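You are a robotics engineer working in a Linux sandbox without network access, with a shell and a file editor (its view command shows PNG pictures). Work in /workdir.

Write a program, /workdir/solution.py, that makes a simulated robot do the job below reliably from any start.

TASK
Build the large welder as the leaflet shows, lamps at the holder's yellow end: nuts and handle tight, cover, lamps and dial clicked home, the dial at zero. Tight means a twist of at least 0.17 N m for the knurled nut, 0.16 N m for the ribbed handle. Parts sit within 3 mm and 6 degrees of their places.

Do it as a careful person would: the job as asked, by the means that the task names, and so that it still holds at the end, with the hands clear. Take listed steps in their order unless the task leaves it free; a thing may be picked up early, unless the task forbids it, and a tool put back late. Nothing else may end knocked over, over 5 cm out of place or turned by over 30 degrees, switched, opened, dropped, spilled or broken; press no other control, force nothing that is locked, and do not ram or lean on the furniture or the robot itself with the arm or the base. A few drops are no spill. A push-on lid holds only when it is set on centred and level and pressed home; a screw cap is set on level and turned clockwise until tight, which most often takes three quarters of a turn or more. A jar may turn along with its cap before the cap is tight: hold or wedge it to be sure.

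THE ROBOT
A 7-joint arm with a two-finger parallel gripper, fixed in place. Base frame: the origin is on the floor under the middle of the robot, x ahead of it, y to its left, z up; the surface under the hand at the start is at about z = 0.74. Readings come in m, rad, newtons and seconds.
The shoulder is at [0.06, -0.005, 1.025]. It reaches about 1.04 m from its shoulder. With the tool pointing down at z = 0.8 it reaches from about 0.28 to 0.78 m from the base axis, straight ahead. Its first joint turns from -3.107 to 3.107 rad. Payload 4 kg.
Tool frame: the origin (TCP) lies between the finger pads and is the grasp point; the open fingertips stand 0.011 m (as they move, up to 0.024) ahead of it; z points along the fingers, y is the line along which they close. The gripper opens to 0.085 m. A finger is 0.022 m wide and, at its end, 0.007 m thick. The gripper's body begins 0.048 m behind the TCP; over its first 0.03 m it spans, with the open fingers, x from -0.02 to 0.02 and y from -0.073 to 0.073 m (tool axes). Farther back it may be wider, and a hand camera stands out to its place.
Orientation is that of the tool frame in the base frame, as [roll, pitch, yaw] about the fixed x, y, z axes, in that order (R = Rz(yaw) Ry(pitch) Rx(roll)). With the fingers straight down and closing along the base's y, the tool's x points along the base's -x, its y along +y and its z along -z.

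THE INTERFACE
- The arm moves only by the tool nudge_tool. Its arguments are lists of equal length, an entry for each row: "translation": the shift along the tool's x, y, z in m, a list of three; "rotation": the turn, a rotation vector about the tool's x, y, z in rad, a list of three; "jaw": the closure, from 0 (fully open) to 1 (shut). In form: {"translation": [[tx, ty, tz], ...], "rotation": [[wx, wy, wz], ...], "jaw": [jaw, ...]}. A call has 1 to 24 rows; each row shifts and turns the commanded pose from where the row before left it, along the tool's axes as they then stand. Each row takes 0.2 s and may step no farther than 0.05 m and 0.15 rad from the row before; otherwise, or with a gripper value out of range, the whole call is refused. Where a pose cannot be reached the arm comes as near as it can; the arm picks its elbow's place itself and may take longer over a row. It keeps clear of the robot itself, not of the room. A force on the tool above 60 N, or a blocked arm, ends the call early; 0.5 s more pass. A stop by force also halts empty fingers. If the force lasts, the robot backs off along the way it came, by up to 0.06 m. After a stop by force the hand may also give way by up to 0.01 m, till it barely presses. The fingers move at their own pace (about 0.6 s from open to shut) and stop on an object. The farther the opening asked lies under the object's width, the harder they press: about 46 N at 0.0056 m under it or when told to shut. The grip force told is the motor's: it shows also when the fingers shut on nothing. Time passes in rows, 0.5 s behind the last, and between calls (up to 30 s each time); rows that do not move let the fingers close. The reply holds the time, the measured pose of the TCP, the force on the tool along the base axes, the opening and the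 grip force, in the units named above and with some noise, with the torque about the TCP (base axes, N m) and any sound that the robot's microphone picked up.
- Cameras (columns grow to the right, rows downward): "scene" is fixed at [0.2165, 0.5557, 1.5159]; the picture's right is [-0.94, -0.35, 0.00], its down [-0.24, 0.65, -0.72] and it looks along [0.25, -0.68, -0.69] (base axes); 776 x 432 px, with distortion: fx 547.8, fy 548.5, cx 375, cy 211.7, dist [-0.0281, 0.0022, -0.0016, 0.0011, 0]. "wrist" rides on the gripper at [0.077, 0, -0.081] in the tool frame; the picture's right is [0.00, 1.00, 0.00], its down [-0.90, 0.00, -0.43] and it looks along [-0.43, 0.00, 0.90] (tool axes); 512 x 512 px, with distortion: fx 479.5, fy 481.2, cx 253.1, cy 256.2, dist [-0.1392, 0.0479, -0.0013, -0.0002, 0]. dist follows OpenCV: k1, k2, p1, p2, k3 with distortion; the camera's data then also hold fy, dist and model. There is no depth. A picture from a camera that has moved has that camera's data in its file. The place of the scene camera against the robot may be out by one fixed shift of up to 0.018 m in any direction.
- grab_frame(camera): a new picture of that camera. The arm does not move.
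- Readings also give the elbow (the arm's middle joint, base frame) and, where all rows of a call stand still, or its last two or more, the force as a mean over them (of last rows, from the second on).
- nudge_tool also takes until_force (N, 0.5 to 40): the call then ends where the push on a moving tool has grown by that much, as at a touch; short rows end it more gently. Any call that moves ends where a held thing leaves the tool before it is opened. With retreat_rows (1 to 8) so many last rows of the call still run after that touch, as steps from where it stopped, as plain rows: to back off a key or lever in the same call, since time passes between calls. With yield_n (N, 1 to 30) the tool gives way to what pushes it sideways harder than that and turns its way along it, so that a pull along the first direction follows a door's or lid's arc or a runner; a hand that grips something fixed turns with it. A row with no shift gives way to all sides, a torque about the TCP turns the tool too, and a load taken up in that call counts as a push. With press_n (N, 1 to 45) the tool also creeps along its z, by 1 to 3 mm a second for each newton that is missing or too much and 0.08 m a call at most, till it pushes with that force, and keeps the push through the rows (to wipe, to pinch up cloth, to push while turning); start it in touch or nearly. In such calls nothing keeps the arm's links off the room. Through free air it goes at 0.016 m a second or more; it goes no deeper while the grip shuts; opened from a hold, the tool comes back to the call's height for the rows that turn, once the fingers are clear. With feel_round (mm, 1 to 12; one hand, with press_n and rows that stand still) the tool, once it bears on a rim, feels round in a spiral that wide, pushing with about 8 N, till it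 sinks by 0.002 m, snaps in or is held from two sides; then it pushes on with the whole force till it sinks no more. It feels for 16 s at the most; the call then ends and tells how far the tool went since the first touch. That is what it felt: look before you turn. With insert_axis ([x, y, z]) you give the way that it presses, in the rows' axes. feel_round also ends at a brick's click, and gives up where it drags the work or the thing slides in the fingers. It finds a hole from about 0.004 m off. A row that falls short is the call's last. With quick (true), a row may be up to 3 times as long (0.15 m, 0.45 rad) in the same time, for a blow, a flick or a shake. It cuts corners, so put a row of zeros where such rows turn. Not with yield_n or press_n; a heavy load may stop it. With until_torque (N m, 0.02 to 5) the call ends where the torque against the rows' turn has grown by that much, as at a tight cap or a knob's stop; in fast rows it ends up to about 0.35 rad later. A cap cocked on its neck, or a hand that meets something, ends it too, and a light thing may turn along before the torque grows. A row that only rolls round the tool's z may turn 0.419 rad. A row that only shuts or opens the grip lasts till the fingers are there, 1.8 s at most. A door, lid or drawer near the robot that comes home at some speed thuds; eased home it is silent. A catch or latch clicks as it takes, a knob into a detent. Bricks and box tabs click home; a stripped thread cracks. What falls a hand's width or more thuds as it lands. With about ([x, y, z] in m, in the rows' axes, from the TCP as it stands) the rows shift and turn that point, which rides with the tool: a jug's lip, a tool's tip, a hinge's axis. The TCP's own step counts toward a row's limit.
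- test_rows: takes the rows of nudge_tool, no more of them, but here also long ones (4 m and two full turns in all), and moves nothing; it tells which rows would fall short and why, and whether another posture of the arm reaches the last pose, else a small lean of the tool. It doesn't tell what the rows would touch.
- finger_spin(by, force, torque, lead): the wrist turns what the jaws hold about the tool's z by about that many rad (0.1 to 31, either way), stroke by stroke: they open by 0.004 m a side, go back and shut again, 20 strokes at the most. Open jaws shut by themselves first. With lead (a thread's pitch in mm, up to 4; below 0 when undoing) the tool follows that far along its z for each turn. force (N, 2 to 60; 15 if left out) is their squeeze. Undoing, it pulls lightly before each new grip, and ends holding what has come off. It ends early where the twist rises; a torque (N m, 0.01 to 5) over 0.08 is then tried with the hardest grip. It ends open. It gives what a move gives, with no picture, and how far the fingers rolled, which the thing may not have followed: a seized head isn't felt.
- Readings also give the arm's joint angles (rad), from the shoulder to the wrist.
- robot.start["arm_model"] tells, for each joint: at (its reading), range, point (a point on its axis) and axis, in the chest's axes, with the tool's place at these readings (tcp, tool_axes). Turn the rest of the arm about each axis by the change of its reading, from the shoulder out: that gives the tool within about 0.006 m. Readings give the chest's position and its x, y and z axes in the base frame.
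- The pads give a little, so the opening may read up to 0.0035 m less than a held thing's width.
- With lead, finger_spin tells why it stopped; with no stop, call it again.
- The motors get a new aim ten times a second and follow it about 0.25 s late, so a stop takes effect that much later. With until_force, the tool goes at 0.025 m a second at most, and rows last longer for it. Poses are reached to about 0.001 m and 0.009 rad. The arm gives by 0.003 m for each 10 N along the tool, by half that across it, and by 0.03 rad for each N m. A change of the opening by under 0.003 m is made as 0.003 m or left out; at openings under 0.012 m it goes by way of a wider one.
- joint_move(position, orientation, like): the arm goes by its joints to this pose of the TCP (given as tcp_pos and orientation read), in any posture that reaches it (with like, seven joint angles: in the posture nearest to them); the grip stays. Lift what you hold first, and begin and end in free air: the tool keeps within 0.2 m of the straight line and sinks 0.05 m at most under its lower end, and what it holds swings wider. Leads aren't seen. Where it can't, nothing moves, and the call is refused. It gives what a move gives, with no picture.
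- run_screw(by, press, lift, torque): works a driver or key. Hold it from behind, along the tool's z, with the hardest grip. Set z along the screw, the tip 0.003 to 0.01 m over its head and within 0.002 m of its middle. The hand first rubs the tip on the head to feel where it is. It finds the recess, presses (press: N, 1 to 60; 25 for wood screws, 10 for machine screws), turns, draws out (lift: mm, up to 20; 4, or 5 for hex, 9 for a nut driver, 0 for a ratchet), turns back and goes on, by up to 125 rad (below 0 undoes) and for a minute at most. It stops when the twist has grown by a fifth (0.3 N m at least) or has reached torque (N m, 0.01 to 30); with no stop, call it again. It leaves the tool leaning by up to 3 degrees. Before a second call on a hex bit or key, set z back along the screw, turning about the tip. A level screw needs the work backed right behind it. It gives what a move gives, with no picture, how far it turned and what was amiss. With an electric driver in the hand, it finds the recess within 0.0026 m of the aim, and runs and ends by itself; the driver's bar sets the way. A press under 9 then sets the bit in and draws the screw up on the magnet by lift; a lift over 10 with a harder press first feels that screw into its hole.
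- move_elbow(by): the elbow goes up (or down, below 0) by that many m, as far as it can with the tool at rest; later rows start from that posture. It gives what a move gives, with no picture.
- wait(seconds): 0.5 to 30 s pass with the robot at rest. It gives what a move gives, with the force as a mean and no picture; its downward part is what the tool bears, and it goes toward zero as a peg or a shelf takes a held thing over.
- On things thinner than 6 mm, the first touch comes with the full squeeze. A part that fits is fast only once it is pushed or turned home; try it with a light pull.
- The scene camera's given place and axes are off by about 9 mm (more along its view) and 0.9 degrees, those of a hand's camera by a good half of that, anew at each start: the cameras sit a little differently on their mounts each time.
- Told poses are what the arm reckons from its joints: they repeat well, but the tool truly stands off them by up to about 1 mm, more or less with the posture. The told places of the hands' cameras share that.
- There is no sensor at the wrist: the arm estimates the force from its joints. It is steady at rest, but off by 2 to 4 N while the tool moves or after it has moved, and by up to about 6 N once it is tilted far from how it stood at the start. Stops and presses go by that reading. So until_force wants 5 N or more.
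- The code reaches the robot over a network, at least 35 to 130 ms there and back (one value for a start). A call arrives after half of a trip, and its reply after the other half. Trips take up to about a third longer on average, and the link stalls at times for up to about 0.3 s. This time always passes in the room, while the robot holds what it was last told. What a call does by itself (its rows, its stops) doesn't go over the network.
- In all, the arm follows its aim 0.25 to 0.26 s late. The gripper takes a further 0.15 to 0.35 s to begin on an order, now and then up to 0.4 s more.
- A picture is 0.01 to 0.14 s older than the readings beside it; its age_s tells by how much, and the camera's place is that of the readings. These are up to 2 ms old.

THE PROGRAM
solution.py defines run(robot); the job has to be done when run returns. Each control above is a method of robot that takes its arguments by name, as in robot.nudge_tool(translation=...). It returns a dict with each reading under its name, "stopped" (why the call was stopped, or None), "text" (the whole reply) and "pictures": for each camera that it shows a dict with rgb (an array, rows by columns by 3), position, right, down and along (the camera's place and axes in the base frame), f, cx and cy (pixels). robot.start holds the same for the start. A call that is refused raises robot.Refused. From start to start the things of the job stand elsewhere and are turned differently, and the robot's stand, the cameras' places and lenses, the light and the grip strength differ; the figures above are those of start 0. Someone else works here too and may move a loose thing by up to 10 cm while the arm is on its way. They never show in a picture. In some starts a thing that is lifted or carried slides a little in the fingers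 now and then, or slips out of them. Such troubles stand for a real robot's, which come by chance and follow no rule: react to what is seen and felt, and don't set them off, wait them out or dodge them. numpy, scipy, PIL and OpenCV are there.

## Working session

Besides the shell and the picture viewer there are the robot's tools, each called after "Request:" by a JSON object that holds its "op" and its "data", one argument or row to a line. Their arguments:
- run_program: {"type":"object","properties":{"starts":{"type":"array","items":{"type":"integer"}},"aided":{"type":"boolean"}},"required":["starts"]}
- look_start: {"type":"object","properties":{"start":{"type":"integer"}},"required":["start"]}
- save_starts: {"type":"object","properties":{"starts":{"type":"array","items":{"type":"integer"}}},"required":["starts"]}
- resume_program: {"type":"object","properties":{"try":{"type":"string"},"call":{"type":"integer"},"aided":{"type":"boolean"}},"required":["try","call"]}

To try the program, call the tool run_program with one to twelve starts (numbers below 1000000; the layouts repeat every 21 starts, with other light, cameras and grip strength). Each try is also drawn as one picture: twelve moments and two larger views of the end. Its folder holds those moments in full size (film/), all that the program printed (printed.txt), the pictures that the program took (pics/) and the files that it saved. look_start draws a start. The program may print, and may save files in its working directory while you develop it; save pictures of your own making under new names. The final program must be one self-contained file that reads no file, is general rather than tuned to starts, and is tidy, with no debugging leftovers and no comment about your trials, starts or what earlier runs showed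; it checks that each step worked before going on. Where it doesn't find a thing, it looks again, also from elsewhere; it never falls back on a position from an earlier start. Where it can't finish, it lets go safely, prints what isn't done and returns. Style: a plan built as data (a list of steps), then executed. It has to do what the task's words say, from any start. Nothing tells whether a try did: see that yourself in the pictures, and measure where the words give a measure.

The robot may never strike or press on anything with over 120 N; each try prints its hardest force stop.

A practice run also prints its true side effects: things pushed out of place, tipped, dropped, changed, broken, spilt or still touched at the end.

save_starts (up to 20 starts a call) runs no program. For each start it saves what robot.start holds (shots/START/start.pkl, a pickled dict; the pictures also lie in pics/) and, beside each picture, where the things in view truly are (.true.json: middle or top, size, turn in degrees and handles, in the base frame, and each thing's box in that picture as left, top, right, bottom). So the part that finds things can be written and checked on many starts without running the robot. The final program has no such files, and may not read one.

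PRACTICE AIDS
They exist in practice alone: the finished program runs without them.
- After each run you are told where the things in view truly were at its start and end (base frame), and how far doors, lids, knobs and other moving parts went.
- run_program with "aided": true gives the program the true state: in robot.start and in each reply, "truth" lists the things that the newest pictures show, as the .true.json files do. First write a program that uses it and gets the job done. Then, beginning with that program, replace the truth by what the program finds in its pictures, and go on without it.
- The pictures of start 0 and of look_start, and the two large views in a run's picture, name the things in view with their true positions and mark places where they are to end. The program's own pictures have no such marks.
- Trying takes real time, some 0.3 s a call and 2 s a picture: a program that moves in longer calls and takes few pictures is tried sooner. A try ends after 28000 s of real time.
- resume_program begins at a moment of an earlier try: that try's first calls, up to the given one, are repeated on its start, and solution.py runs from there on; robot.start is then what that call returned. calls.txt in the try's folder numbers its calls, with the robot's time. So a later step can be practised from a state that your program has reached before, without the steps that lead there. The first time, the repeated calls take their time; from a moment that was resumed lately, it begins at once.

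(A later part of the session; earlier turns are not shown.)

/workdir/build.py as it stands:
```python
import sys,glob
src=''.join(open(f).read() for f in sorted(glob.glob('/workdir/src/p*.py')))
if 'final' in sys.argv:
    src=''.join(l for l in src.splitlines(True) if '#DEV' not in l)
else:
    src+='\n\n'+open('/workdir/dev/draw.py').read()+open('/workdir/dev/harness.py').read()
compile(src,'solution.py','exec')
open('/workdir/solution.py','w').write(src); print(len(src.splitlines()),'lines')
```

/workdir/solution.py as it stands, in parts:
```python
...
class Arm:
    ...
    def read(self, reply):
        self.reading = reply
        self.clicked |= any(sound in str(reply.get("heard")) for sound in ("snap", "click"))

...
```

```bash
cd /workdir && cat src/p4_bench.py
```

```text
# ---------------------------------------------------------------- knowing the bench

WORK_LOW, WORK_HIGH = np.array([-0.3, -0.54, 0]), np.array([0.37, 0.54, 0])  # about the holder
SURE_SCORE = 0.42


def blue_spot(picture):
    """Where the largest blue patch of a picture lies on the bench, or None."""
    red, green, blue = picture["rgb"].astype(float).transpose(2, 0, 1)
    mask = (blue > 1.8 * red) & (blue > 1.5 * green) & (blue > 30)
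    _, _, stats, middles = cv2.connectedComponentsWithStats(np.uint8(mask))
    camera = camera_pose(picture)
    for index in np.argsort(-stats[1:, 4]) + 1:
        ray = camera[:3, :3] @ inv(lens_of(picture)[0]) @ np.r_[middles[index], 1]
        depth = (TABLE + 0.02 - camera[2, 3]) / ray[2]
        point = camera[:3, 3] + depth * ray
        if stats[index, 4] * (depth / picture["f"]) ** 2 > 0.002 and 0.3 < norm(point[:2]) < 0.85 and point[0] > 0.3:
            return point
    return None


class Bench:
    """The things on the bench as they are known, and the looking that keeps them known."""

    def __init__(self, arm):
        self.arm, self.things, self.load = arm, [], None
        self.mount, self.offset, self.tone = np.eye(4), np.zeros(3), None

    def others(self, *left_out):
        return [thing for thing in self.things if thing not in left_out]

    def around(self, thing):
        """The things that may hide part of this one, the one in the hand included."""
        held = [Thing(self.load.kind, self.arm.tool @ self.load.pose)] if self.load else []
        return beside(thing, self.things) + held

    def go(self, goal, rest=2):
        rows = route(self.arm.aim, self.arm.joints, goal, max(self.arm.width, self.arm.opening), self.things, self.load)
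        if rows is None:
            raise Trouble("there is no clear way for the hand")
        if not self.arm.follow(rows + [goal] * rest):
            raise Trouble("the hand was stopped on its way")
        if rest > 1:
            self.arm.come_to_rest()

    def photograph(self):
        picture = self.arm.robot.grab_frame(camera="wrist")["pictures"]["wrist"]
        return picture, self.arm.tool, min(OPEN, self.arm.width)

    def develop(self, picture, _, width):
        tool = pose(-self.offset) @ camera_pose(picture) @ inv(CAMERA)
        view = View(picture, tool, width, self.tone, self.mount)
        record(self, picture, view)  #DEV
        return view

    def snap(self):
        return self.develop(*self.photograph())

    def viewpoint(self, target, yaw, tilt, distance, unlike=()):
        """A free pose near the wished one that shows the target, from another side than unlike."""
        blockers = [thing for thing in self.things if 0.012 < thing.distance([target])[0] < 0.2]
        options = grid((0, 0.5, -0.5, 1.1, -1.1, 1.8, -1.8), np.arange(-0.8, 0.95, 0.1), (1, 1.2, 1.45, 1.8))
        sights = np.array([turn((yaw + aside) * Z)[:3, :3] @ turn(lean * Y)[:3, 2] for aside, lean, _ in options])
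        costs = abs(options - (0, tilt, 1)) @ (0.9, 1, 1)
        for view in unlike:
            costs += 8 * np.maximum(0, 0.5 - norm(sights + view.pose[:3, 2], axis=1))
        for aside, lean, scale in options[np.argsort(costs)]:
            tool = gazing(target, yaw + aside, lean, distance * scale)
            if joints_for(tool) is None:
                continue
            camera, hand = tool @ CAMERA, hand_at(tool, self.arm.opening)
            hidden = any(thing.cast(camera[:3, 3], camera[None, :3, 2])[0][0] < distance * scale - 0.02 for thing in blockers)
            if not hidden and clearance(hand, self.things, min(0.025, headroom(hand))) >= 0.025:
                return tool
        raise Trouble("there is no place to look from")

    def look(self, target, yaw, distance, tilts=(-0.05, 0.55)):
        views = []
        for tilt in tilts:
            self.go(self.viewpoint(target, yaw, tilt, distance, views))
            views.append(self.snap())
        return views

    def sweep(self, middle):
        """Photographs the whole work area from above, row by row."""
        shots = []
        for row, x in enumerate((0.24, 0.03, -0.18)):
            for y in np.linspace(-0.47, 0.47, 6)[::(-1) ** row]:
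                target = np.array([middle[0] + x, middle[1] + y, TABLE])
                out = target - SHOULDER
                tilt = np.clip(1.6 * (0.6 - norm(out[:2])), -0.5, 0.3)
                self.go(within_reach(gazing(target, heading(out), tilt, 0.4 / np.cos(tilt))), rest=1)
                shots.append(self.photograph())
        return shots

    def find_holder(self):
        """Roughly where the holder is: from the scene camera, or else from the hand."""
        robot = self.arm.robot
        middle = blue_spot(robot.grab_frame(camera="scene")["pictures"]["scene"])
        for side in (0, -0.6, 0.6):
            if middle is None:
                self.go(gazing(0.55 * outward(side) + TABLE * Z, side, 0.1, 0.45))
                middle = blue_spot(self.photograph()[0])
        if middle is None:
            raise Trouble("the holder isn't to be seen")
        return middle

    def survey(self):
        """Calibrates the hand camera on the holder and finds all the things."""
        middle = self.find_holder()
        shots = self.sweep(middle)
        for yaw, tilt in ((1.6, 0.5), (0.0, 0.6), (0.0, 0.0), (-1.6, 0.5)):
            self.go(within_reach(gazing(middle, yaw, tilt, 0.28)), rest=3)
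            shots.append(self.photograph())
        self.tone = bench_tone(shots[-2][0]["rgb"])
        self.offset = np.median([(camera_pose(picture) @ inv(CAMERA) - tool)[:3, 3] for picture, tool, _ in shots], axis=0)
        views = [self.develop(*shot) for shot in shots]
        guesses = scan(HOLDER, 0, views[-4:], middle - 0.08, middle + 0.08, 1)
        if not guesses:
            raise Trouble("the holder isn't where it seemed to be")
        self.holder = max(variants(guesses[0]), key=lambda option: colour_score(option, views[-4:]))
        self.holder.loose = False
        self.mount = calibrate(self.holder, best_views(self.holder, views, 9))
        for view in views:
            view.remount(self.mount)
        log("holder", desc(rate(self.holder, views[-4:])), "mount", off(self.mount, np.eye(4)), self.offset * 1000)  #DEV
        self.things = [self.holder]
        self.take_stock(views)

    def take_stock(self, views):
        """Finds the loose things anew in pictures of the whole work area."""
        self.things = [thing for thing in self.things if not thing.loose]
        self.overview = views
        for view, thing in itertools.product(views, self.things):
            view.explain(thing)
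        for group in (KINDS[:8], KINDS[8:]):
            wanted = [kind for kind in group for _ in range(kind.count - sum(thing.kind is kind for thing in self.things))]
            found = search(wanted, views, self.holder.centre + WORK_LOW, self.holder.centre + WORK_HIGH, self.things)
            stands = [Thing(STAND, thing.pose @ inv(turn(np.radians(LEAFLET.rests[0]) * Y)))
                      for thing in found if thing.kind is LEAFLET]
            for view, stand in itertools.product(views, stands):
                view.explain(stand)
            self.things += found + stands
        for thing in self.things:
            thing.loose &= bool(thing.kind.hold)
            self.ground(thing)
        log("stock", "; ".join(desc(thing) for thing in self.things))  #DEV

    def ground(self, thing):
        """Sets a loose thing down on what lies under its middle."""
        if thing.loose:
            origin = thing.centre + (headroom([thing]) + TABLE + 0.008 - thing.centre[2]) * Z
            drops = [other.cast(origin, -Z[None])[0][0] for other in beside(thing, self.things, 0.0)]
            floor = origin[2] - min([drop for drop in drops if drop > 0] + [origin[2] - TABLE])
            rise = floor - TABLE - headroom([thing])
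            if abs(rise) < 0.006:
                thing.pose = raised(thing.pose, rise)

    def refresh(self, views, middle, reach):
        """Brings the loose things within reach of a point up to date; one that isn't found gets score 0."""
        near = [thing for thing in self.things if thing.distance([middle])[0] < reach + 0.1]
        shown = [thing for thing in near if thing.loose and thing.distance([middle])[0] < reach
                 and sum(view.shows(thing.centre[None])[0] for view in views) >= min(2, len(views))]
        missing = []
        for thing in shown:
            seen = settle(thing, views, beside(thing, self.things))
            log("  seen", desc(seen), off(seen.pose, thing.pose), np.array([100 * rate(fit(v, views), views).score for v in variants(seen)]) if 1 < len(variants(seen)) < 5 else "")  #DEV
            if seen.score < SURE_SCORE:
                missing.append(thing)
            else:
                thing.pose, thing.score = seen.pose, seen.score
                self.ground(thing)
        if not missing:
            return
        for view, thing in itertools.product(views, near):
            if thing not in missing:
                view.explain(thing)
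        found = search([thing.kind for thing in missing], views, middle - reach - 0.1, middle + reach + 0.1, self.others(*missing))
        for thing in missing:
            same = [seen for seen in found if seen.kind is thing.kind]
            seen = min(same, key=lambda seen: norm(seen.centre - thing.centre), default=Thing(thing.kind, thing.pose))
            found = [other for other in found if other is not seen]
            thing.pose, thing.score = seen.pose, seen.score
            self.ground(thing)
            log("  SOUGHT", desc(thing))  #DEV

    def locate(self, part, yaw):
        """Measures a part from close by, looking farther round where it isn't in its place."""
        close = 0.15 + 1.2 * part.shape.radius
        for distance in (close, close, 0.36, close, close):
            before = part.centre
            self.refresh(self.look(before, yaw, distance), before, 0.06)
            if part.score and distance == close and norm(part.centre - before) < 0.04:
                return True
        return False

    def choose(self, kind):
        """The loose part of this kind to take next; the bench is searched again if none is known."""
        for _ in range(2):
            parts = [thing for thing in self.things if thing.kind is kind and thing.loose and thing.score]
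            if parts:
                return max(parts, key=lambda part: (part.score == SURE_SCORE, clearance([part], self.others(part), 0.05)))
            self.take_stock([self.develop(*shot) for shot in self.sweep(self.holder.centre)])
        raise Trouble(f"no {kind.name} is to be seen")

    def free_spot(self, part):
        """A place on the bench, well within reach, with room round it."""
        spots = self.holder.centre * (1, 1, 0) + grid(np.arange(-0.22, 0.1, 0.02), np.arange(-0.36, 0.37, 0.02), [0])
        room = np.min([thing.distance(spots + (TABLE + 0.01) * Z) for thing in self.others(part)], axis=0)
        merit = (np.minimum(room, 0.07 + part.shape.radius) - 0.3 * abs(norm(spots, axis=1) - 0.52)
                 - 0.03 * norm(spots - part.centre, axis=1))
        return spots[np.argmax(merit)]
```

```bash
cd /workdir && cat src/p5_job.py; cat dev/harness.py; cat dev/sim.py
```

```text
# ---------------------------------------------------------------- the job

@dataclass
class Step:
    """A part goes to its seat, given in mm in the frame of a thing fitted before it (but centred
    on axis, if that names one), and is guided over the last stroke mm. One that is then clicked
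    home, or screwed to a twist in N m, first stands about proud mm above its seat."""
    name: str
    kind: Kind
    base: str
    seat: tuple
    stroke: float
    proud: float = 0.0
    click: bool = False
    twist: float = 0.0
    axis: str = ""


PLAN = [
    Step("plate", PLATE, "holder", (0, 0, 8), 28),
    Step("probe", PROBE, "plate", (0, 0, 38), 32),
    Step("first heater", HEATER, "plate", (-27, 0, 22), 48),
    Step("second heater", HEATER, "plate", (27, 0, 22), 48),
    Step("first ceramic spacer", CERAMIC, "plate", (-STUD, 0, 70), 60),
    Step("second ceramic spacer", CERAMIC, "plate", (STUD, 0, 70), 60),
    Step("heat shield", SHIELD, "plate", (0, 0, 81), 36),
    Step("first short spacer", SPACER, "plate", (-STUD, 0, 96), 34),
    Step("second short spacer", SPACER, "plate", (STUD, 0, 96), 34),
    Step("flange", FLANGE, "plate", (0, 0, 110), 20),
    Step("first nut", NUT, "plate", (-STUD, 0, 118), 12, proud=6, twist=0.17),
    Step("second nut", NUT, "plate", (STUD, 0, 118), 12, proud=6, twist=0.17),
    Step("thermostat", THERMOSTAT, "flange", (-26.9, 0, 8), 4),
    Step("cooler", COOLER, "flange", (17, 0, 8), 4),
    Step("cover", COVER, "flange", (0, 0, 8), 38, proud=1.5, click=True),
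    Step("dial", DIAL, "cover", (-26.9, 0, 28), 11, proud=1.5, click=True, axis="thermostat"),
    Step("white lamp", WHITE_LAMP, "cover", (-59, -14, 18.9), 9.1, proud=1.5, click=True),
    Step("red lamp", RED_LAMP, "cover", (-59, 14, 18.9), 9.1, proud=1.5, click=True),
    Step("handle", HANDLE, "cover", (24, 0, 28), 12, proud=6, twist=0.16),
]
BASES = {name for step in PLAN for name in (step.base, step.axis)}
TWIST_MARGIN = 1.45


class Hand:
    """Takes things, carries them and puts them down."""

    def __init__(self, arm, bench):
        self.arm, self.bench, self.grip = arm, bench, None

    def plan(self, part, goals, stroke=0.03, most_lean=60):
        return plan_carry(part, goals, self.bench.others(part), self.arm.aim, stroke, most_lean)

    def grasp(self, part, tool, grip):
        """Checks once more that the part is there, and grips it."""
        arm, bench = self.arm, self.bench
        arm.opening = grip.opening
        bench.go(backed(tool, 0.045))
        view, others = bench.snap(), bench.around(part)
        seen = rate(fit(part, [view], None, others), [view], others)
        log("  last %.2f" % seen.score, off(seen.pose, part.pose), "lean %.0f" % lean_of(tool))  #DEV
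        if seen.score < 0.6 * part.score or apart(seen.pose, part.pose)[0] > 0.004:
            raise Trouble(f"the {part.kind.name} has moved")
        tool = between(part.pose, seen.pose, 0.6) @ inv(part.pose) @ tool
        arm.move(backed(tool, 0.025), 0.01)
        if not any(arm.move(tool, 0.004, rest=1, until_force=9) for _ in range(2)):
            arm.move(backed(tool, 0.045))
            raise Trouble(f"something is in the way of the {part.kind.name}")
        self.grip = grip
        arm.set_jaws(0)
        log("  gripped %.1f/%.1f %.0fN" % (arm.width * 1000, grip.width * 1000, arm.reading["gripper_force"]), off(arm.tool, tool))  #DEV
        if not -0.004 < arm.width - grip.width < 0.003:
            self.let_go()
            raise Trouble(f"the {part.kind.name} isn't gripped as planned")
        bench.things.remove(part)
        bench.load = Thing(part.kind, pose((inv(arm.tool) @ tool)[:3, 3] * (1, 0, 1)) @ inv(grip.tool))
        self.study_load(bench.snap())

    def lift(self):
        above = raised(self.arm.aim, 0.03)
        if not self.arm.move(above, 0.006):
            self.expect_load()
            if not self.arm.move(above, 0.006):
                raise Trouble(f"the {self.bench.load.kind.name} doesn't come up")

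    def study_load(self, view):
        """Measures how the part sits between the fingers. If it slides, that is mostly up or down."""
        load, tool = self.bench.load, view.tool
        held, fingers = Thing(load.kind, tool @ load.pose), [Thing(jaws(round(view.width, 3), BULK), tool)]
        ways = np.zeros((4, 6))
        ways[0, :3], ways[1, :3], ways[2, :3], ways[3, 3:] = tool[:3, 0], tool[:3, 1], Z, tool[:3, 1]
        seen = fit(held, [view], ways[:3] * [[0.0003], [0.0001], [0.0008 * bool(load.score)]], fingers)
        score = edge_score(seen, [view], fingers)
        log("  hand", off(inv(tool) @ seen.pose, load.pose).split("|")[0], "e %.2f" % score)  #DEV
        if load.score and (score < 0.85 * load.score or norm(seen.centre - held.centre) > 0.0012):
            guesses = [Thing(load.kind, twisted(held.pose, np.array([x, 0, z, pitch]) @ ways, tool[:3, 3]))
                       for x, z, pitch in grid((0, -0.003, 0.003), (0, -0.004), (0, -0.12, 0.12))]
            options = [fit(guess, [view], ways * [[0.001], [0.0001], [0.003], [0.08]], fingers) for guess in guesses]
            best = max(options, key=lambda option: edge_score(option, [view], fingers) - 8 * norm(option.centre - held.centre))
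            log("  SLID?", off(inv(tool) @ best.pose, load.pose), "e %.2f was %.2f" % (edge_score(best, [view], fingers), load.score))  #DEV
            if edge_score(best, [view], fingers) > score + 0.04:
                seen, score = best, edge_score(best, [view], fingers)
        load.pose, load.score = inv(tool) @ seen.pose, score

    def aim_for(self, goal):
        """The tool's pose that brings the held part to the goal."""
        load = self.bench.load
        if load.kind.same == 0:
            goal = goal @ turn(heading((inv(goal) @ self.arm.aim @ load.pose)[:, 0]) * Z)
        return goal @ inv(load.pose)

    def lower(self, target, beyond):
        """Goes down to beyond the target or till something bears; gives the height left."""
        arm, short = self.arm, np.inf
        for _ in range(3):
            before = short
            through = arm.move(raised(target, -beyond), 0.002, rest=1, until_force=8)
            self.expect_load()
            short = arm.tool[2, 3] - target[2, 3]
            if through or short < 0.0015 or short > before - 0.001:
                break
        log("  down %.1f" % (short * 1000), off(arm.tool, target), arm.force)  #DEV
        return short

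    def holds(self):
        return self.arm.width > self.grip.width - 0.005 and "left the tool" not in self.arm.stopped

    def expect_load(self):
        if not self.holds():
            raise Trouble(f"the {self.bench.load.kind.name} slipped out of the fingers")

    def let_go(self):
        """Opens the fingers and draws them back; a held part stays where it is."""
        arm, bench = self.arm, self.bench
        if bench.load:
            bench.things.append(Thing(bench.load.kind, arm.tool @ bench.load.pose, SURE_SCORE))
            bench.load = None
        arm.set_jaws(self.grip.opening)
        arm.move(backed(arm.aim, 0.045), 0.008, rest=1)
        arm.come_to_rest()
        return bench.things[-1]

    def set_down(self, goal):
        bench = self.bench
        bench.go(raised(goal, 0.02) @ inv(bench.load.pose))
        self.study_load(bench.snap())
        target = self.aim_for(goal)
        self.arm.move(raised(target, 0.007), 0.005)
        self.lower(target, 0.0015)
        bench.ground(self.let_go())

    def stage(self, part, will_do=bool):
        """Moves a part to a free place, in a pose that will do or in one that leads there."""
        kind, spot = part.kind, pose(self.bench.free_spot(part))
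        rests = [Thing(kind, T @ resting(kind, lean)) for lean in kind.rests if lean != 180 for T in spun(spot, 12)]
        for _ in range(3):
            good = list(filter(will_do, rests))
            rests = [rest for rest in rests if rest not in good]
            goals = [T for rest in good for T in spun(rest.pose, 1 if kind.same else 2)]
            plan = self.plan(part, goals)
            if plan:
                log("  STAGE", desc(Thing(part.kind, plan[2])))  #DEV
                self.grasp(part, *plan[:2])
                self.lift()
                self.set_down(plan[2])
                return True
            will_do = partial(self.plan, goals=goals)
        return False

    def free_up(self, part, will_do):
        """Does something about a part that can't be fitted from where it is."""
        bench = self.bench
        if self.stage(part, will_do):
            return
        for other in sorted(beside(part, bench.things, 0.04), key=lambda other: gap(part, other, 0.05)):
            if other.loose and bench.locate(other, heading(other.centre - SHOULDER)) and self.stage(other):
                return
        raise Trouble(f"the {part.kind.name} can't be gripped where it is")

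    def recover(self):
        """Gets back to an empty hand, clear of the work."""
        arm, bench = self.arm, self.bench
        if bench.load and not self.holds():
            lost = Thing(bench.load.kind, arm.tool @ bench.load.pose, SURE_SCORE)
            lost.pose = pose(lost.centre * (1, 1, 0)) @ turn(heading(lost.pose[:3, 0]) * Z) @ resting(lost.kind, 0)
            bench.things.append(lost)
            bench.load, arm.opening = None, self.grip.opening
        arm.move(within_reach(raised(arm.aim, np.clip(TABLE + 0.32 - arm.aim[2, 3], 0, 0.06))), 0.008, rest=2)
        arm.come_to_rest()
        if bench.load:
            held = Thing(bench.load.kind, arm.aim @ bench.load.pose)
            lean = min(held.kind.rests, key=lambda lean: abs(np.cos(np.radians(lean)) - held.pose[2, 2]))
            rest = pose(bench.free_spot(held)) @ turn(heading(held.pose[:3, 2 if lean == 90 else 0]) * Z) @ resting(held.kind, lean)
            self.set_down(min(spun(rest, 24), key=lambda T: apart(T, held.pose)[1]))


class Job:
    """Carries out the steps of the plan."""

    def __init__(self, robot):
        self.arm = Arm(robot)
        self.bench = Bench(self.arm)
        self.hand = Hand(self.arm, self.bench)
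        self.fitted = {}

    def prepare(self):
        self.arm.unwind()
        self.bench.survey()
        self.fitted["holder"] = self.bench.holder

    def seat(self, step):
        seat = self.fitted[step.base].pose @ pose(np.array(step.seat) * MM)
        if step.axis:
            seat[:2, 3] = self.fitted[step.axis].pose[:2, 3]
        return seat

    def sits(self, step, part, height):
        """Whether the part is on its seat, the right way round and no more than height above it."""
        error = inv(self.seat(step)) @ part.pose
        askew = abs(wrap(heading(error[:, 0]) * step.kind.same)) / max(1, step.kind.same)
        return norm(error[:2, 3]) < 0.0028 and abs(error[2, 3]) < height and error[2, 2] > 0.99 and askew < 0.09

    def plan(self, step, part):
        goals = spun(raised(self.seat(step), step.proud * MM * bool(step.twist)), step.kind.same or 24)
        return self.hand.plan(part, goals, step.stroke * MM + 0.01, 0 if step.twist else 60)

    def insert(self, step, goal):
        """Lines the held part up over its seat and lowers it in."""
        arm, bench, hand = self.arm, self.bench, self.hand
        base, stroke = self.fitted[step.base], step.stroke * MM
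        seat = inv(base.pose) @ raised(goal, (self.seat(step) - goal)[2, 3])
        enough = (step.proud + min(3, (step.stroke - step.proud) / 2)) * MM
        for _ in range(3):
            bench.go(raised(base.pose @ seat, stroke + 0.015) @ inv(bench.load.pose))
            for height in (0.007, 0.003):
                view, others = bench.snap(), bench.around(base)
                hand.study_load(view)
                fits = [fit(base, [view], share * slide(base), others, blurs)
                        for share, blurs in ((0.01, (1.5, 1, 0.8)), (0.05, (5, 4, 3, 2, 1.5, 1, 0.8)))]
                seen = fits[int(edge_score(fits[1], [view], others) > edge_score(fits[0], [view], others) + 0.03)]
                log("  base", off(seen.pose @ seat, base.pose @ seat), "wide" * (seen is fits[1]), "arm", off(view.tool, arm.aim))  #DEV
                target = hand.aim_for(seen.pose @ seat)
                arm.move(raised(target, stroke + height), 0.004, rest=2)
                arm.come_to_rest()
            short = hand.lower(target, 0.002)
            if short > enough:
                bench.snap()  #DEV
                arm.push(10, feel_round=2)
                short = arm.tool[2, 3] - target[2, 3]
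                log("  FELT", off(arm.tool, target), arm.force, arm.stopped[:50])  #DEV
            bench.snap()  #DEV
            hand.expect_load()
            if short < enough or arm.clicked:
                return
            arm.move(raised(arm.aim, stroke + 0.01 - short), 0.004, rest=2)
            arm.come_to_rest()
        raise Trouble(f"the {step.name} doesn't go in")

    def screw(self, step):
        """Spins the held part down its thread; True once it bears the twist."""
        arm = self.arm
        for _ in range(6):
            arm.call("finger_spin", by=20, lead=0.15, torque=TWIST_MARGIN * step.twist, force=20)
            log("  spin", arm.reading["fingers rolled"], arm.stopped, arm.tool[2, 3], arm.reading["wrist_torque"])  #DEV
            if "torque asked" in arm.stopped:
                log("   ", arm.reading["text"][:400].replace("\n", " | "))  #DEV
                return True
        return False

    def click(self, step, part):
        """Presses the part with the closed fingertips, harder and harder; True once it has clicked."""
        arm, bench = self.arm, self.bench
        seat = self.seat(step)
        top = place(seat, (0, 0, 0.028 if part.kind is COVER else part.shape.corners[-1, 2]))
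        tool = pose(top) @ turn(heading(seat[:3, 1]) * Z) @ FLIP @ pose(-tip_ahead(0) * Z)
        arm.opening = 0
        bench.go(raised(tool, 0.014))
        arm.move(raised(tool, -0.001), 0.002, until_force=7)
        log("  touch %.1f" % ((arm.tool - tool)[2, 3] * 1000))  #DEV
        for force in (15, 25, 35, 45):
            done = arm.clicked
            arm.push(force, rows=5)
            log("  press %d %.1f" % (force, (arm.tool - tool)[2, 3] * 1000), arm.force, arm.stopped)  #DEV
            if done:
                break
        arm.move(raised(tool, 0.03), 0.008, rest=2)
        arm.come_to_rest()
        return arm.clicked

    def inspect(self, step, part):
        """Measures the work anew, from the bottom up, and the part on it; True if that is in its place."""
        bench, done = self.bench, [step for step in PLAN if step.name in self.fitted]
        self.arm.opening, part.pose = 0.07, self.seat(step)
        middle = bench.holder.centre * (1, 1, 0) + part.centre * Z
        views = bench.look(middle, heading(bench.holder.pose[:3, 1]), 0.19 + 0.5 * part.shape.corners[-1, 2])
        seats = [inv(self.fitted[earlier.base].pose) @ self.fitted[earlier.name].pose for earlier in done]
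        for earlier, seat in zip(done, seats):
            thing = self.fitted[earlier.name]
            thing.pose = self.fitted[earlier.base].pose @ seat
            if earlier.name in BASES:
                seen = fit(thing, views, 0.05 * slide(thing), bench.around(thing), blurs=(4, 3, 2, 1.5, 1, 0.8, 0.8))
                log("  rebase", earlier.name, off(seen.pose, thing.pose))  #DEV
                thing.pose = seen.pose
        part.pose, others = self.seat(step), bench.around(part)
        options = [rate(fit(option, views, slide(part, 0.004), others), views, others) for option in variants(part)[:4]]
        seen = max(options, key=lambda option: option.score + 0.04 * (option is options[0]))
        log("  check", np.array([100 * option.score for option in options]), rel(seen.pose, self.seat(step)))  #DEV
        in_place = seen.score > LEAST_SCORE and self.sits(step, seen, 0.0022)
        part.pose = fit(part, views, None, others).pose if in_place else seen.pose
        return in_place

    def attempt(self, step):
        """One go at a step; False where it only got the part into a better place."""
        arm, bench, hand = self.arm, self.bench, self.hand
        if abs(arm.joints[2]) > 0.6:
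            bench.go(within_reach(raised(arm.aim, max(0, 1.08 - arm.aim[2, 3]))))
            arm.swing(arm.aim)
        arm.opening = 0.07
        part = bench.choose(step.kind)
        plan = self.plan(step, part)
        if not bench.locate(part, heading(plan[0][:3, 0] if plan else part.centre - SHOULDER)):
            raise Trouble(f"the {part.kind.name} isn't to be found")
        seated, firm = arm.clicked or self.sits(step, part, step.proud * MM + 0.002), True
        if step.twist or not seated:
            plan = self.plan(step, part)
            if plan is None:
                hand.free_up(part, partial(self.plan, step))
                return False
            hand.grasp(part, *plan[:2])
            if not seated:
                hand.lift()
                self.insert(step, plan[2])
            firm = not step.twist or self.screw(step)
            part = hand.let_go()
        if step.click:
            firm = self.click(step, part)
        if not self.inspect(step, part):
            raise Trouble(f"the {step.name} isn't in its place")
        if not firm:
            raise Trouble(f"the {step.name} isn't fast")
        part.loose, self.fitted[step.name] = False, part
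        return True

    def carry_out(self, step):
        troubles, self.arm.clicked = [], False
        for _ in range(9):
            try:
                if troubles or self.bench.load:
                    self.hand.recover()
                if self.attempt(step):
                    return
            except Trouble as trouble:
                log("  TROUBLE", trouble)  #DEV
                troubles.append(str(trouble))
                if troubles.count(troubles[-1]) > 3:
                    break
        raise Trouble(troubles[-1] if troubles else "no way to grip the part was found")


def run(robot):
    job, left = Job(robot), list(PLAN)
    try:
        job.prepare()
        while left:
            mark(job, left)  #DEV
            job.carry_out(left[0])
            left.pop(0)
        mark(job, left)  #DEV
    except (Trouble, robot.Refused) as trouble:
        print(f"Stopped: {trouble}. Not done: {', '.join(step.name for step in left)}.")

# ---- development harness
import pickle, time, os, traceback, json
cv2.setNumThreads(1)
np.set_printoptions(precision=1, suppress=True, linewidth=200)
_log = open('log.txt', 'w'); _rec = []; _t = [0.0, 0]; _pics = {}
def log(*a):
    print('%4d %4.0f' % (_t[1], _t[0]), *a, file=_log, flush=True)
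def _dump(things): return [(t.kind.name, t.pose.copy(), t.score, t.loose) for t in things]
def record(bench, picture, view):
    _rec.append(dict(n=picture['n'], tool=view.tool, width=view.width, tone=bench.tone, mount=bench.mount, things=_dump(bench.things),
                     load=_dump([bench.load]) if bench.load else None))
def mark(job, left):
    b = job.bench
    log('==', left[0].name if left else 'end', 'cpu %.0f' % time.process_time(), np.round(job.arm.reading['joint angles'], 2).tolist())
    pickle.dump(dict(things=_dump(b.things), fitted={k: b.things.index(v) for k, v in job.fitted.items()}, mount=b.mount, offset=b.offset, tone=b.tone,
                     left=len(left), aim=job.arm.aim, opening=job.arm.opening, call=_t[1]), open('state_%d.pkl' % _t[1], 'wb'))
    pickle.dump(_rec, open('rec.pkl', 'wb'))
class _Robot:
    def __init__(self, robot): self._r = robot; self.start = robot.start; self.Refused = robot.Refused
    def __getattr__(self, name):
        def f(**k):
            _t[1] += 1
            r = getattr(self._r, name)(**k)
            _t[0] = r.get('t', _t[0])
            if 'wrist' in r.get('pictures', {}): _pics[len(_pics)] = 1; r['pictures']['wrist']['n'] = (len(_pics), _t[1])
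            if r.get('truth'): _truth.append((_t[1], r['truth']))
            for k in r:
                if k not in _usual and k != 'taken' and not k.startswith(('stopped in', 'the tool went', 'fingers rolled', 'strokes')): log('  EXTRA', k, str(r[k])[:150])
            return r
        return f
_truth = []
_usual = ('stopped,text,t,tcp_pos,orientation,wrist_force,wrist_torque,gripper_width,gripper_force,joint angles,elbow,pictures,truth,mean force,chest position,chest axes,' "joints allow a turn about the tool's z of").split(',')
_run = run
def run(robot):
    global PLAN
    if os.path.exists('/workdir/dev/resume.txt'):
        s = pickle.load(open(open('/workdir/dev/resume.txt').read().strip(), 'rb'))
        _t[1] = s['call']; PLAN = PLAN[len(PLAN) - s['left']:]
        def prepare(job):
            b = job.bench; K = {k.name: k for k in KINDS + (STAND,)}
            b.things = [Thing(K[n], T, sc, lo) for n, T, sc, lo in s['things']]; b.holder = b.things[0]
            job.fitted = {k: b.things[i] for k, i in s['fitted'].items()}
            b.mount, b.offset, b.tone = s['mount'], s['offset'], s['tone']; job.arm.aim, job.arm.opening = s['aim'], s['opening']
        Job.prepare = prepare
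    try:
        _run(_Robot(robot))
    except Exception:
        log(traceback.format_exc()); print(traceback.format_exc()[-600:])
    log('END cpu %.0f' % time.process_time())
    pickle.dump(_rec, open('rec.pkl', 'wb')); pickle.dump(_truth, open('truth.pkl', 'wb'))
# planning-only run of the whole job on known layouts: python3 sim.py [-v] starts
import off as O
from off import *
V='-v' in sys.argv
def kind_of(n):
    for k in KINDS:
        if all(w in n for w in k.name.split()): return k
def layout(i):
    F=[Thing(KIND[n],T,s) for n,T,s in pickle.load(open(f'found{i}.pkl','rb'))]; th=[F[0]]
    for g in truth(i):
        k=kind_of(g['name'])
        if k is None or k is LEAFLET: continue
        if k.name.endswith('lamp'):
            if g['tilt']>60 and g['tilt']<120:
                f=[f for f in F if f.kind is k and norm(f.centre-g['centre'])<.01]
                th.append(f[0] if f else Thing(k,pose((*g['centre'][:2],0))@turn(np.radians(g['yaw']+180)*Z)@resting(k,90),.7))
            continue
        th.append(Thing(k,pose((*g['centre'][:2],0))@turn(np.radians(g['yaw'])*Z)@resting(k,0,g['foot_top_z'][0]),.7))
    for f in F:
        if not any(t.kind is f.kind for t in th): th.append(f)
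    for t in th:
        t.loose=bool(t.kind.hold); t.score=.7
        if t.loose and abs(t.pose[2,2])<.5 and abs(headroom([t]))<.004: t.pose=raised(t.pose,-headroom([t]))
    return th
class Rob:
    Refused=KeyError
    def __init__(s): s.T=tool_for([0,.1,0,1.6,0,1.4,0]); s.w=.085; s.rows=0; s.q=joints_for(s.T); s.start=s.reply()
    def reply(s,**k): return dict(tcp_pos=s.T[:3,3],orientation=Rotation.from_matrix(s.T[:3,:3]).as_euler('xyz'),gripper_width=s.w,gripper_force=40,wrist_force=[0,0,0],wrist_torque=0,stopped=None,text='',**{'joint angles':s.q,'fingers rolled':0})|k
    def nudge_tool(s,translation,rotation,jaw,**k):
        for t,r in zip(translation,rotation):
            assert norm(t)<=.05 and norm(r)<=.15
            s.T=s.T@pose(t)@turn(r); s.rows+=1
            q=joints_for(s.T,-.02,s.q); s.q=s.q if q is None else q
            if joints_for(s.T,-.02) is None and not getattr(s,'bad',0)==s.rows-1: out.append('UNREACH')
            if joints_for(s.T,-.02) is None: s.bad=s.rows
        s.w=OPEN*(1-jaw[-1]); h=s.job.hand
        if jaw[-1]==1 and h.grip and not s.pressing: s.w=h.grip.width
        return s.reply(heard='snap' if k.get('press_n',0)>12 else None)
    def finger_spin(s,**k): return s.reply(stopped='torque asked')
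class VW:
    def __init__(s,a): s.tool=a.tool; s.width=a.width; s.pose=s.tool@CAMERA
O.fit=lambda t,*a,**k: Thing(t.kind,t.pose)
def _rate(t,*a): t.score=.7; return t
O.rate=_rate; O.edge_score=lambda *a:.7
Bench.snap=lambda s:VW(s.arm); Bench.refresh=lambda *a:None; Bench.take_stock=lambda *a:None; Bench.photograph=lambda s:(0,0,0); Bench.develop=lambda *a:0
_click=Job.click
def click(s,*a):
    s.arm.robot.pressing=True; r=_click(s,*a); s.arm.robot.pressing=False; return r
Job.click=click
out=[]; cur=['']
def lg(*a):
    s=' '.join(map(str,a)).strip()
    if s.startswith('TROUBLE'): m=cur[0]+':!'+s[8:]; m in out or out.append(m)
    elif s.startswith('STAGE'): out.append(cur[0]+':stage'+('('+s[6:10]+')' if s[6:10] not in cur[0] else ''))
    elif V and s.startswith('last') and not s.endswith(' 0'): out.append(cur[0]+':'+s.split()[-1])
O.log=lg
def simulate(th,steps=PLAN):
    r=Rob(); r.pressing=False; job=r.job=Job(r); job.bench.things=th; job.bench.holder=th[0]; job.fitted['holder']=th[0]
    for st in steps:
        cur[0]=st.name.replace('second ','2').replace('first ','1')[:7]
        try: job.carry_out(st)
        except Trouble as e:
            p=[t for t in job.bench.things if t.kind is st.kind and t.loose]; out.append('FAIL '+(desc(p[0])[:-7] if p else ''))
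            if not p: break
            p[0].pose=job.seat(st); p[0].loose=False; job.fitted[st.name]=p[0]
    return job
if __name__=='__main__':
    for i in [int(a) for a in sys.argv[1:] if a!='-v']:
        out.clear(); t0=time.time(); job=simulate(layout(i)); print(i,'%.0fs'%(time.time()-t0),job.arm.robot.rows,'; '.join(out),flush=True)
```

```bash
cd /workdir && ls dev/resume.txt 2>/dev/null; python3 build.py && python3 -c "import ast;ast.parse(open('solution.py').read())"
```

```text
1706 lines
```

Request:
{"op": "run_program", "data": {
  "starts": [3,4,8,11,0],
  "aided": true
}}

```text
start 3: the program ran to its end; ended at 1073 s after 449 calls; force stops 0; side effects: none; picture: runs/015_start3/film.png
truly, at the start (base frame, m): large heating plate middle [0.585, 0.025, 0.805], turned -90.0 degrees; cartridge heater middle [0.465, -0.164, 0.772], turned 46.0 degrees; cartridge heater middle [0.449, 0.268, 0.772], turned 16.0 degrees; temperature probe middle [0.355, -0.045, 0.764], turned -162.0 degrees; ceramic spacer middle [0.745, 0.006, 0.752], turned -49.0 degrees; short spacer middle [0.574, 0.18, 0.747], turned -78.0 degrees; ceramic spacer middle [0.52, -0.049, 0.752], turned 161.0 degrees; short spacer middle [0.365, -0.184, 0.747], turned -130.0 degrees; heat shield middle [0.465, 0.054, 0.747], turned 158.0 degrees; mounting flange middle [0.465, -0.374, 0.747], turned -158.0 degrees; long-spindle thermostat middle [0.615, -0.472, 0.759], turned 35.0 degrees; finned cooler middle [0.46, -0.238, 0.748], turned -170.0 degrees; knurled nut middle [0.442, -0.457, 0.746], turned -81.0 degrees; knurled nut middle [0.66, -0.542, 0.746], turned -84.0 degrees; large welder cover middle [0.692, -0.351, 0.76], turned -71.0 degrees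; red panel lamp middle [0.753, -0.039, 0.748], turned -42.0 degrees
truly, at the end (base frame, m): large heating plate middle [0.55, -0.191, 0.813], turned -90.0 degrees; ceramic spacer middle [0.55, -0.246, 0.83], turned -49.0 degrees; heat shield middle [0.55, -0.19, 0.836], turned 90.0 degrees; mounting flange middle [0.55, -0.191, 0.865], turned -89.0 degrees; long-spindle thermostat middle [0.615, -0.472, 0.759], turned 35.0 degrees; finned cooler middle [0.472, 0.169, 0.748], turned -90.0 degrees; knurled nut middle [0.55, -0.247, 0.872], turned -66.0 degrees; large welder cover middle [0.692, -0.351, 0.76], turned -71.0 degrees; red panel lamp middle [0.753, -0.039, 0.748], turned -42.0 degrees; heat dial middle [0.801, -0.448, 0.748], turned 150.0 degrees; ribbed handle middle [0.685, -0.599, 0.757], turned 164.0 degrees
Stopped: the thermostat has moved. Not done: thermostat, cooler, cover, dial, white lamp, red lamp, handle.

start 4: the program ran to its end; ended at 1569 s after 686 calls; force stops 0; side effects: none; picture: runs/015_start4/film.png
truly, at the start (base frame, m): large heating plate middle [0.563, 0.02, 0.805], turned -85.0 degrees; cartridge heater middle [0.726, 0.125, 0.772], turned -83.0 degrees; cartridge heater middle [0.58, -0.18, 0.778], turned 136.0 degrees; temperature probe middle [0.457, 0.057, 0.764], turned 99.0 degrees; ceramic spacer middle [0.574, -0.104, 0.752], turned 40.0 degrees; short spacer middle [0.658, -0.216, 0.747], turned -16.0 degrees; ceramic spacer middle [0.396, -0.062, 0.752], turned 81.0 degrees; short spacer middle [0.495, -0.024, 0.747], turned 61.0 degrees; heat shield middle [0.385, -0.208, 0.747], turned -25.0 degrees; mounting flange middle [0.379, -0.38, 0.747], turned -64.0 degrees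; long-spindle thermostat middle [0.672, -0.321, 0.759], turned -118.0 degrees; finned cooler middle [0.498, -0.511, 0.748], turned -165.0 degrees; knurled nut middle [0.584, -0.581, 0.746], turned -152.0 degrees; knurled nut middle [0.519, -0.453, 0.746], turned 10.0 degrees; large welder cover middle [0.635, -0.438, 0.76], turned -88.0 degrees; red panel lamp middle [0.705, -0.165, 0.748], turned 117.0 degrees
truly, at the end (base frame, m): large heating plate middle [0.55, -0.24, 0.813], turned -90.0 degrees; ceramic spacer middle [0.551, -0.296, 0.83], turned -34.0 degrees; heat shield middle [0.549, -0.24, 0.836], turned -90.0 degrees; mounting flange middle [0.55, -0.24, 0.865], turned -89.0 degrees; large welder cover middle [0.55, -0.24, 0.886], turned -89.0 degrees; red panel lamp middle [0.562, -0.18, 0.896], turned 52.0 degrees; white panel lamp middle [0.534, -0.181, 0.896], turned -63.0 degrees; heat dial middle [0.549, -0.213, 0.902], turned -88.0 degrees; ribbed handle middle [0.55, -0.264, 0.941], turned -74.0 degrees; leaflet middle [0.854, -0.225, 0.873], turned -94.0 degrees
Stopped: the handle isn't in its place. Not done: handle.

start 8: the program ran to its end; ended at 1522 s after 648 calls; force stops 0; side effects: none; picture: runs/015_start8/film.png
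truly, at the start (base frame, m): large heating plate middle [0.585, -0.025, 0.805], turned -90.0 degrees; cartridge heater middle [0.541, -0.096, 0.772], turned 172.0 degrees; cartridge heater middle [0.479, -0.253, 0.772], turned -114.0 degrees; temperature probe middle [0.581, -0.195, 0.77], turned -167.0 degrees; ceramic spacer middle [0.618, 0.104, 0.752], turned 7.0 degrees; short spacer middle [0.625, 0.041, 0.747], turned 80.0 degrees; ceramic spacer middle [0.41, 0.032, 0.752], turned -6.0 degrees; short spacer middle [0.548, -0.034, 0.747], turned 173.0 degrees; heat shield middle [0.392, -0.109, 0.747], turned -45.0 degrees; mounting flange middle [0.312, -0.544, 0.747], turned 79.0 degrees; long-spindle thermostat middle [0.413, -0.442, 0.759], turned -170.0 degrees; finned cooler middle [0.707, -0.687, 0.748], turned -51.0 degrees; knurled nut middle [0.613, -0.501, 0.746], turned 179.0 degrees; knurled nut middle [0.443, -0.601, 0.746], turned -24.0 degrees; large welder cover middle [0.602, -0.4, 0.76], turned -13.0 degrees; red panel lamp middle [0.734, -0.088, 0.748], turned 124.0 degrees
truly, at the end (base frame, m): large heating plate middle [0.55, -0.24, 0.813], turned -90.0 degrees; ceramic spacer middle [0.551, -0.296, 0.83], turned -53.0 degrees; heat shield middle [0.55, -0.24, 0.836], turned -90.0 degrees; mounting flange middle [0.55, -0.24, 0.865], turned -89.0 degrees; large welder cover middle [0.55, -0.24, 0.886], turned -89.0 degrees; red panel lamp middle [0.563, -0.181, 0.896], turned 20.0 degrees; white panel lamp middle [0.535, -0.181, 0.896], turned 81.0 degrees; heat dial middle [0.549, -0.213, 0.902], turned -90.0 degrees; ribbed handle middle [0.55, -0.264, 0.941], turned -148.0 degrees; leaflet middle [0.878, -0.245, 0.873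], turned -91.0 degrees

start 11: the program ran to its end; ended at 1696 s after 734 calls; force stops 0; side effects: none; picture: runs/015_start11/film.png
truly, at the start (base frame, m): large heating plate middle [0.567, 0.024, 0.805], turned -89.0 degrees; cartridge heater middle [0.604, -0.188, 0.772], turned 52.0 degrees; cartridge heater middle [0.726, 0.028, 0.772], turned -99.0 degrees; temperature probe middle [0.589, 0.133, 0.764], turned 76.0 degrees; ceramic spacer middle [0.353, -0.103, 0.752], turned -150.0 degrees; short spacer middle [0.684, 0.183, 0.747], turned -5.0 degrees; ceramic spacer middle [0.723, -0.037, 0.752], turned -159.0 degrees; short spacer middle [0.46, 0.079, 0.747], turned -31.0 degrees; heat shield middle [0.419, 0.005, 0.747], turned -2.0 degrees; mounting flange middle [0.438, -0.399, 0.747], turned -163.0 degrees; long-spindle thermostat middle [0.446, -0.118, 0.759], turned 176.0 degrees; finned cooler middle [0.417, -0.179, 0.748], turned -70.0 degrees; knurled nut middle [0.496, -0.48, 0.746], turned -109.0 degrees; knurled nut middle [0.553, -0.591, 0.746], turned 68.0 degrees; large welder cover middle [0.678, -0.302, 0.76], turned -117.0 degrees; red panel lamp middle [0.626, -0.087, 0.748], turned -87.0 degrees
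truly, at the end (base frame, m): large heating plate middle [0.55, -0.19, 0.813], turned -89.0 degrees; ceramic spacer middle [0.55, -0.134, 0.83], turned -179.0 degrees; heat shield middle [0.55, -0.19, 0.836], turned -90.0 degrees; mounting flange middle [0.55, -0.191, 0.865], turned -89.0 degrees; large welder cover middle [0.55, -0.191, 0.886], turned -89.0 degrees; red panel lamp middle [0.563, -0.132, 0.896], turned 30.0 degrees; white panel lamp middle [0.535, -0.132, 0.896], turned -80.0 degrees; heat dial middle [0.549, -0.164, 0.902], turned -89.0 degrees; ribbed handle middle [0.551, -0.215, 0.941], turned -88.0 degrees; leaflet middle [0.874, -0.19, 0.873], turned -90.0 degrees

start 0: the program ran to its end; ended at 603 s after 398 calls; force stops 0; side effects: none; picture: runs/015_start0/film.png
truly, at the start (base frame, m): large heating plate middle [0.661, 0.096, 0.805], turned -91.0 degrees; cartridge heater middle [0.793, 0.116, 0.772], turned 81.0 degrees; cartridge heater middle [0.514, 0.049, 0.772], turned -26.0 degrees; temperature probe middle [0.663, 0.188, 0.764], turned 51.0 degrees; ceramic spacer middle [0.476, 0.096, 0.752], turned 14.0 degrees; short spacer middle [0.522, 0.139, 0.747], turned 10.0 degrees; ceramic spacer middle [0.635, 0.261, 0.752], turned 41.0 degrees; short spacer middle [0.504, -0.002, 0.747], turned -7.0 degrees; heat shield middle [0.58, 0.118, 0.747], turned -97.0 degrees; mounting flange middle [0.44, -0.151, 0.747], turned 150.0 degrees; long-spindle thermostat middle [0.528, -0.046, 0.759], turned 88.0 degrees; finned cooler middle [0.681, -0.11, 0.748], turned -125.0 degrees; knurled nut middle [0.379, -0.398, 0.746], turned 5.0 degrees; knurled nut middle [0.605, -0.497, 0.746], turned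 -157.0 degrees; large welder cover middle [0.635, -0.304, 0.76], turned -60.0 degrees; red panel lamp middle [0.762, 0.023, 0.748], turned -90.0 degrees
truly, at the end (base frame, m): large heating plate middle [0.601, -0.09, 0.813], turned -90.0 degrees; cartridge heater middle [0.601, -0.064, 0.802], turned 126.0 degrees; cartridge heater middle [0.601, -0.117, 0.802], turned -86.0 degrees; temperature probe middle [0.601, -0.09, 0.81], turned 36.0 degrees; short spacer middle [0.601, -0.034, 0.851], turned -4.0 degrees; ceramic spacer middle [0.601, -0.034, 0.83], turned -33.0 degrees; heat shield middle [0.601, -0.09, 0.836], turned -90.0 degrees; mounting flange middle [0.501, -0.077, 0.757], turned -62.0 degrees; long-spindle thermostat middle [0.452, -0.033, 0.752], turned 102.0 degrees; finned cooler middle [0.681, -0.11, 0.748], turned -125.0 degrees; knurled nut middle [0.379, -0.398, 0.746], turned 5.0 degrees; knurled nut middle [0.605, -0.497, 0.746], turned -157.0 degrees; large welder cover middle [0.635, -0.304, 0.76], turned -60.0 degrees; red panel lamp middle [0.762, 0.023, 0.748], turned -90.0 degrees; white panel lamp middle [0.738, -0.021, 0.748], turned -147.0 degrees; heat dial middle [0.617, -0.422, 0.748], turned -90.0 degrees
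Stopped: the mounting flange can't be gripped where it is. Not done: flange, first nut, second nut, thermostat, cooler, cover, dial, white lamp, red lamp, handle.
```

```bash
cd /workdir && python3 dev/s.py 015 | cut -c1-220
```

```text
0: <secceramspace> slid? <heatshiel> slid? <flange> stop !280 the hand was stopped on its way; stop !294 the hand was stopped on its way; sought sought sought sought sought sought sought sought sought !323 lange can't be
3: <secheate> stop !131 the hand was stopped on its way; sought stage stage <secnut> stage <thermo> !428 the thermostat has moved; !435 the thermostat has moved; !442 the thermostat has moved; !449 the thermostat has mov
4: <firshortspace> slid? <firnut> stage <thermo> felt <dial> slid? <whitelamp> stage <redlamp> stage <handle> stage !632 the handle isn't in its place; !650 the handle isn't in its place; !668 the handle isn't in its pla
8: <probe> sought <secnut> stage <thermo> felt <dial> slid? <whitelamp> stage <redlamp> stage <handle> stage !630 the handle isn't in its place; END@end t1522 cpu128
11: <firheate> stop !105  heater slipped out of the fingers; sought sought stage !116 the cartridge heater has moved; sought stage stop felt <firnut> stage <thermo> felt <cooler> felt slid? felt felt !493 the cooler does
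```

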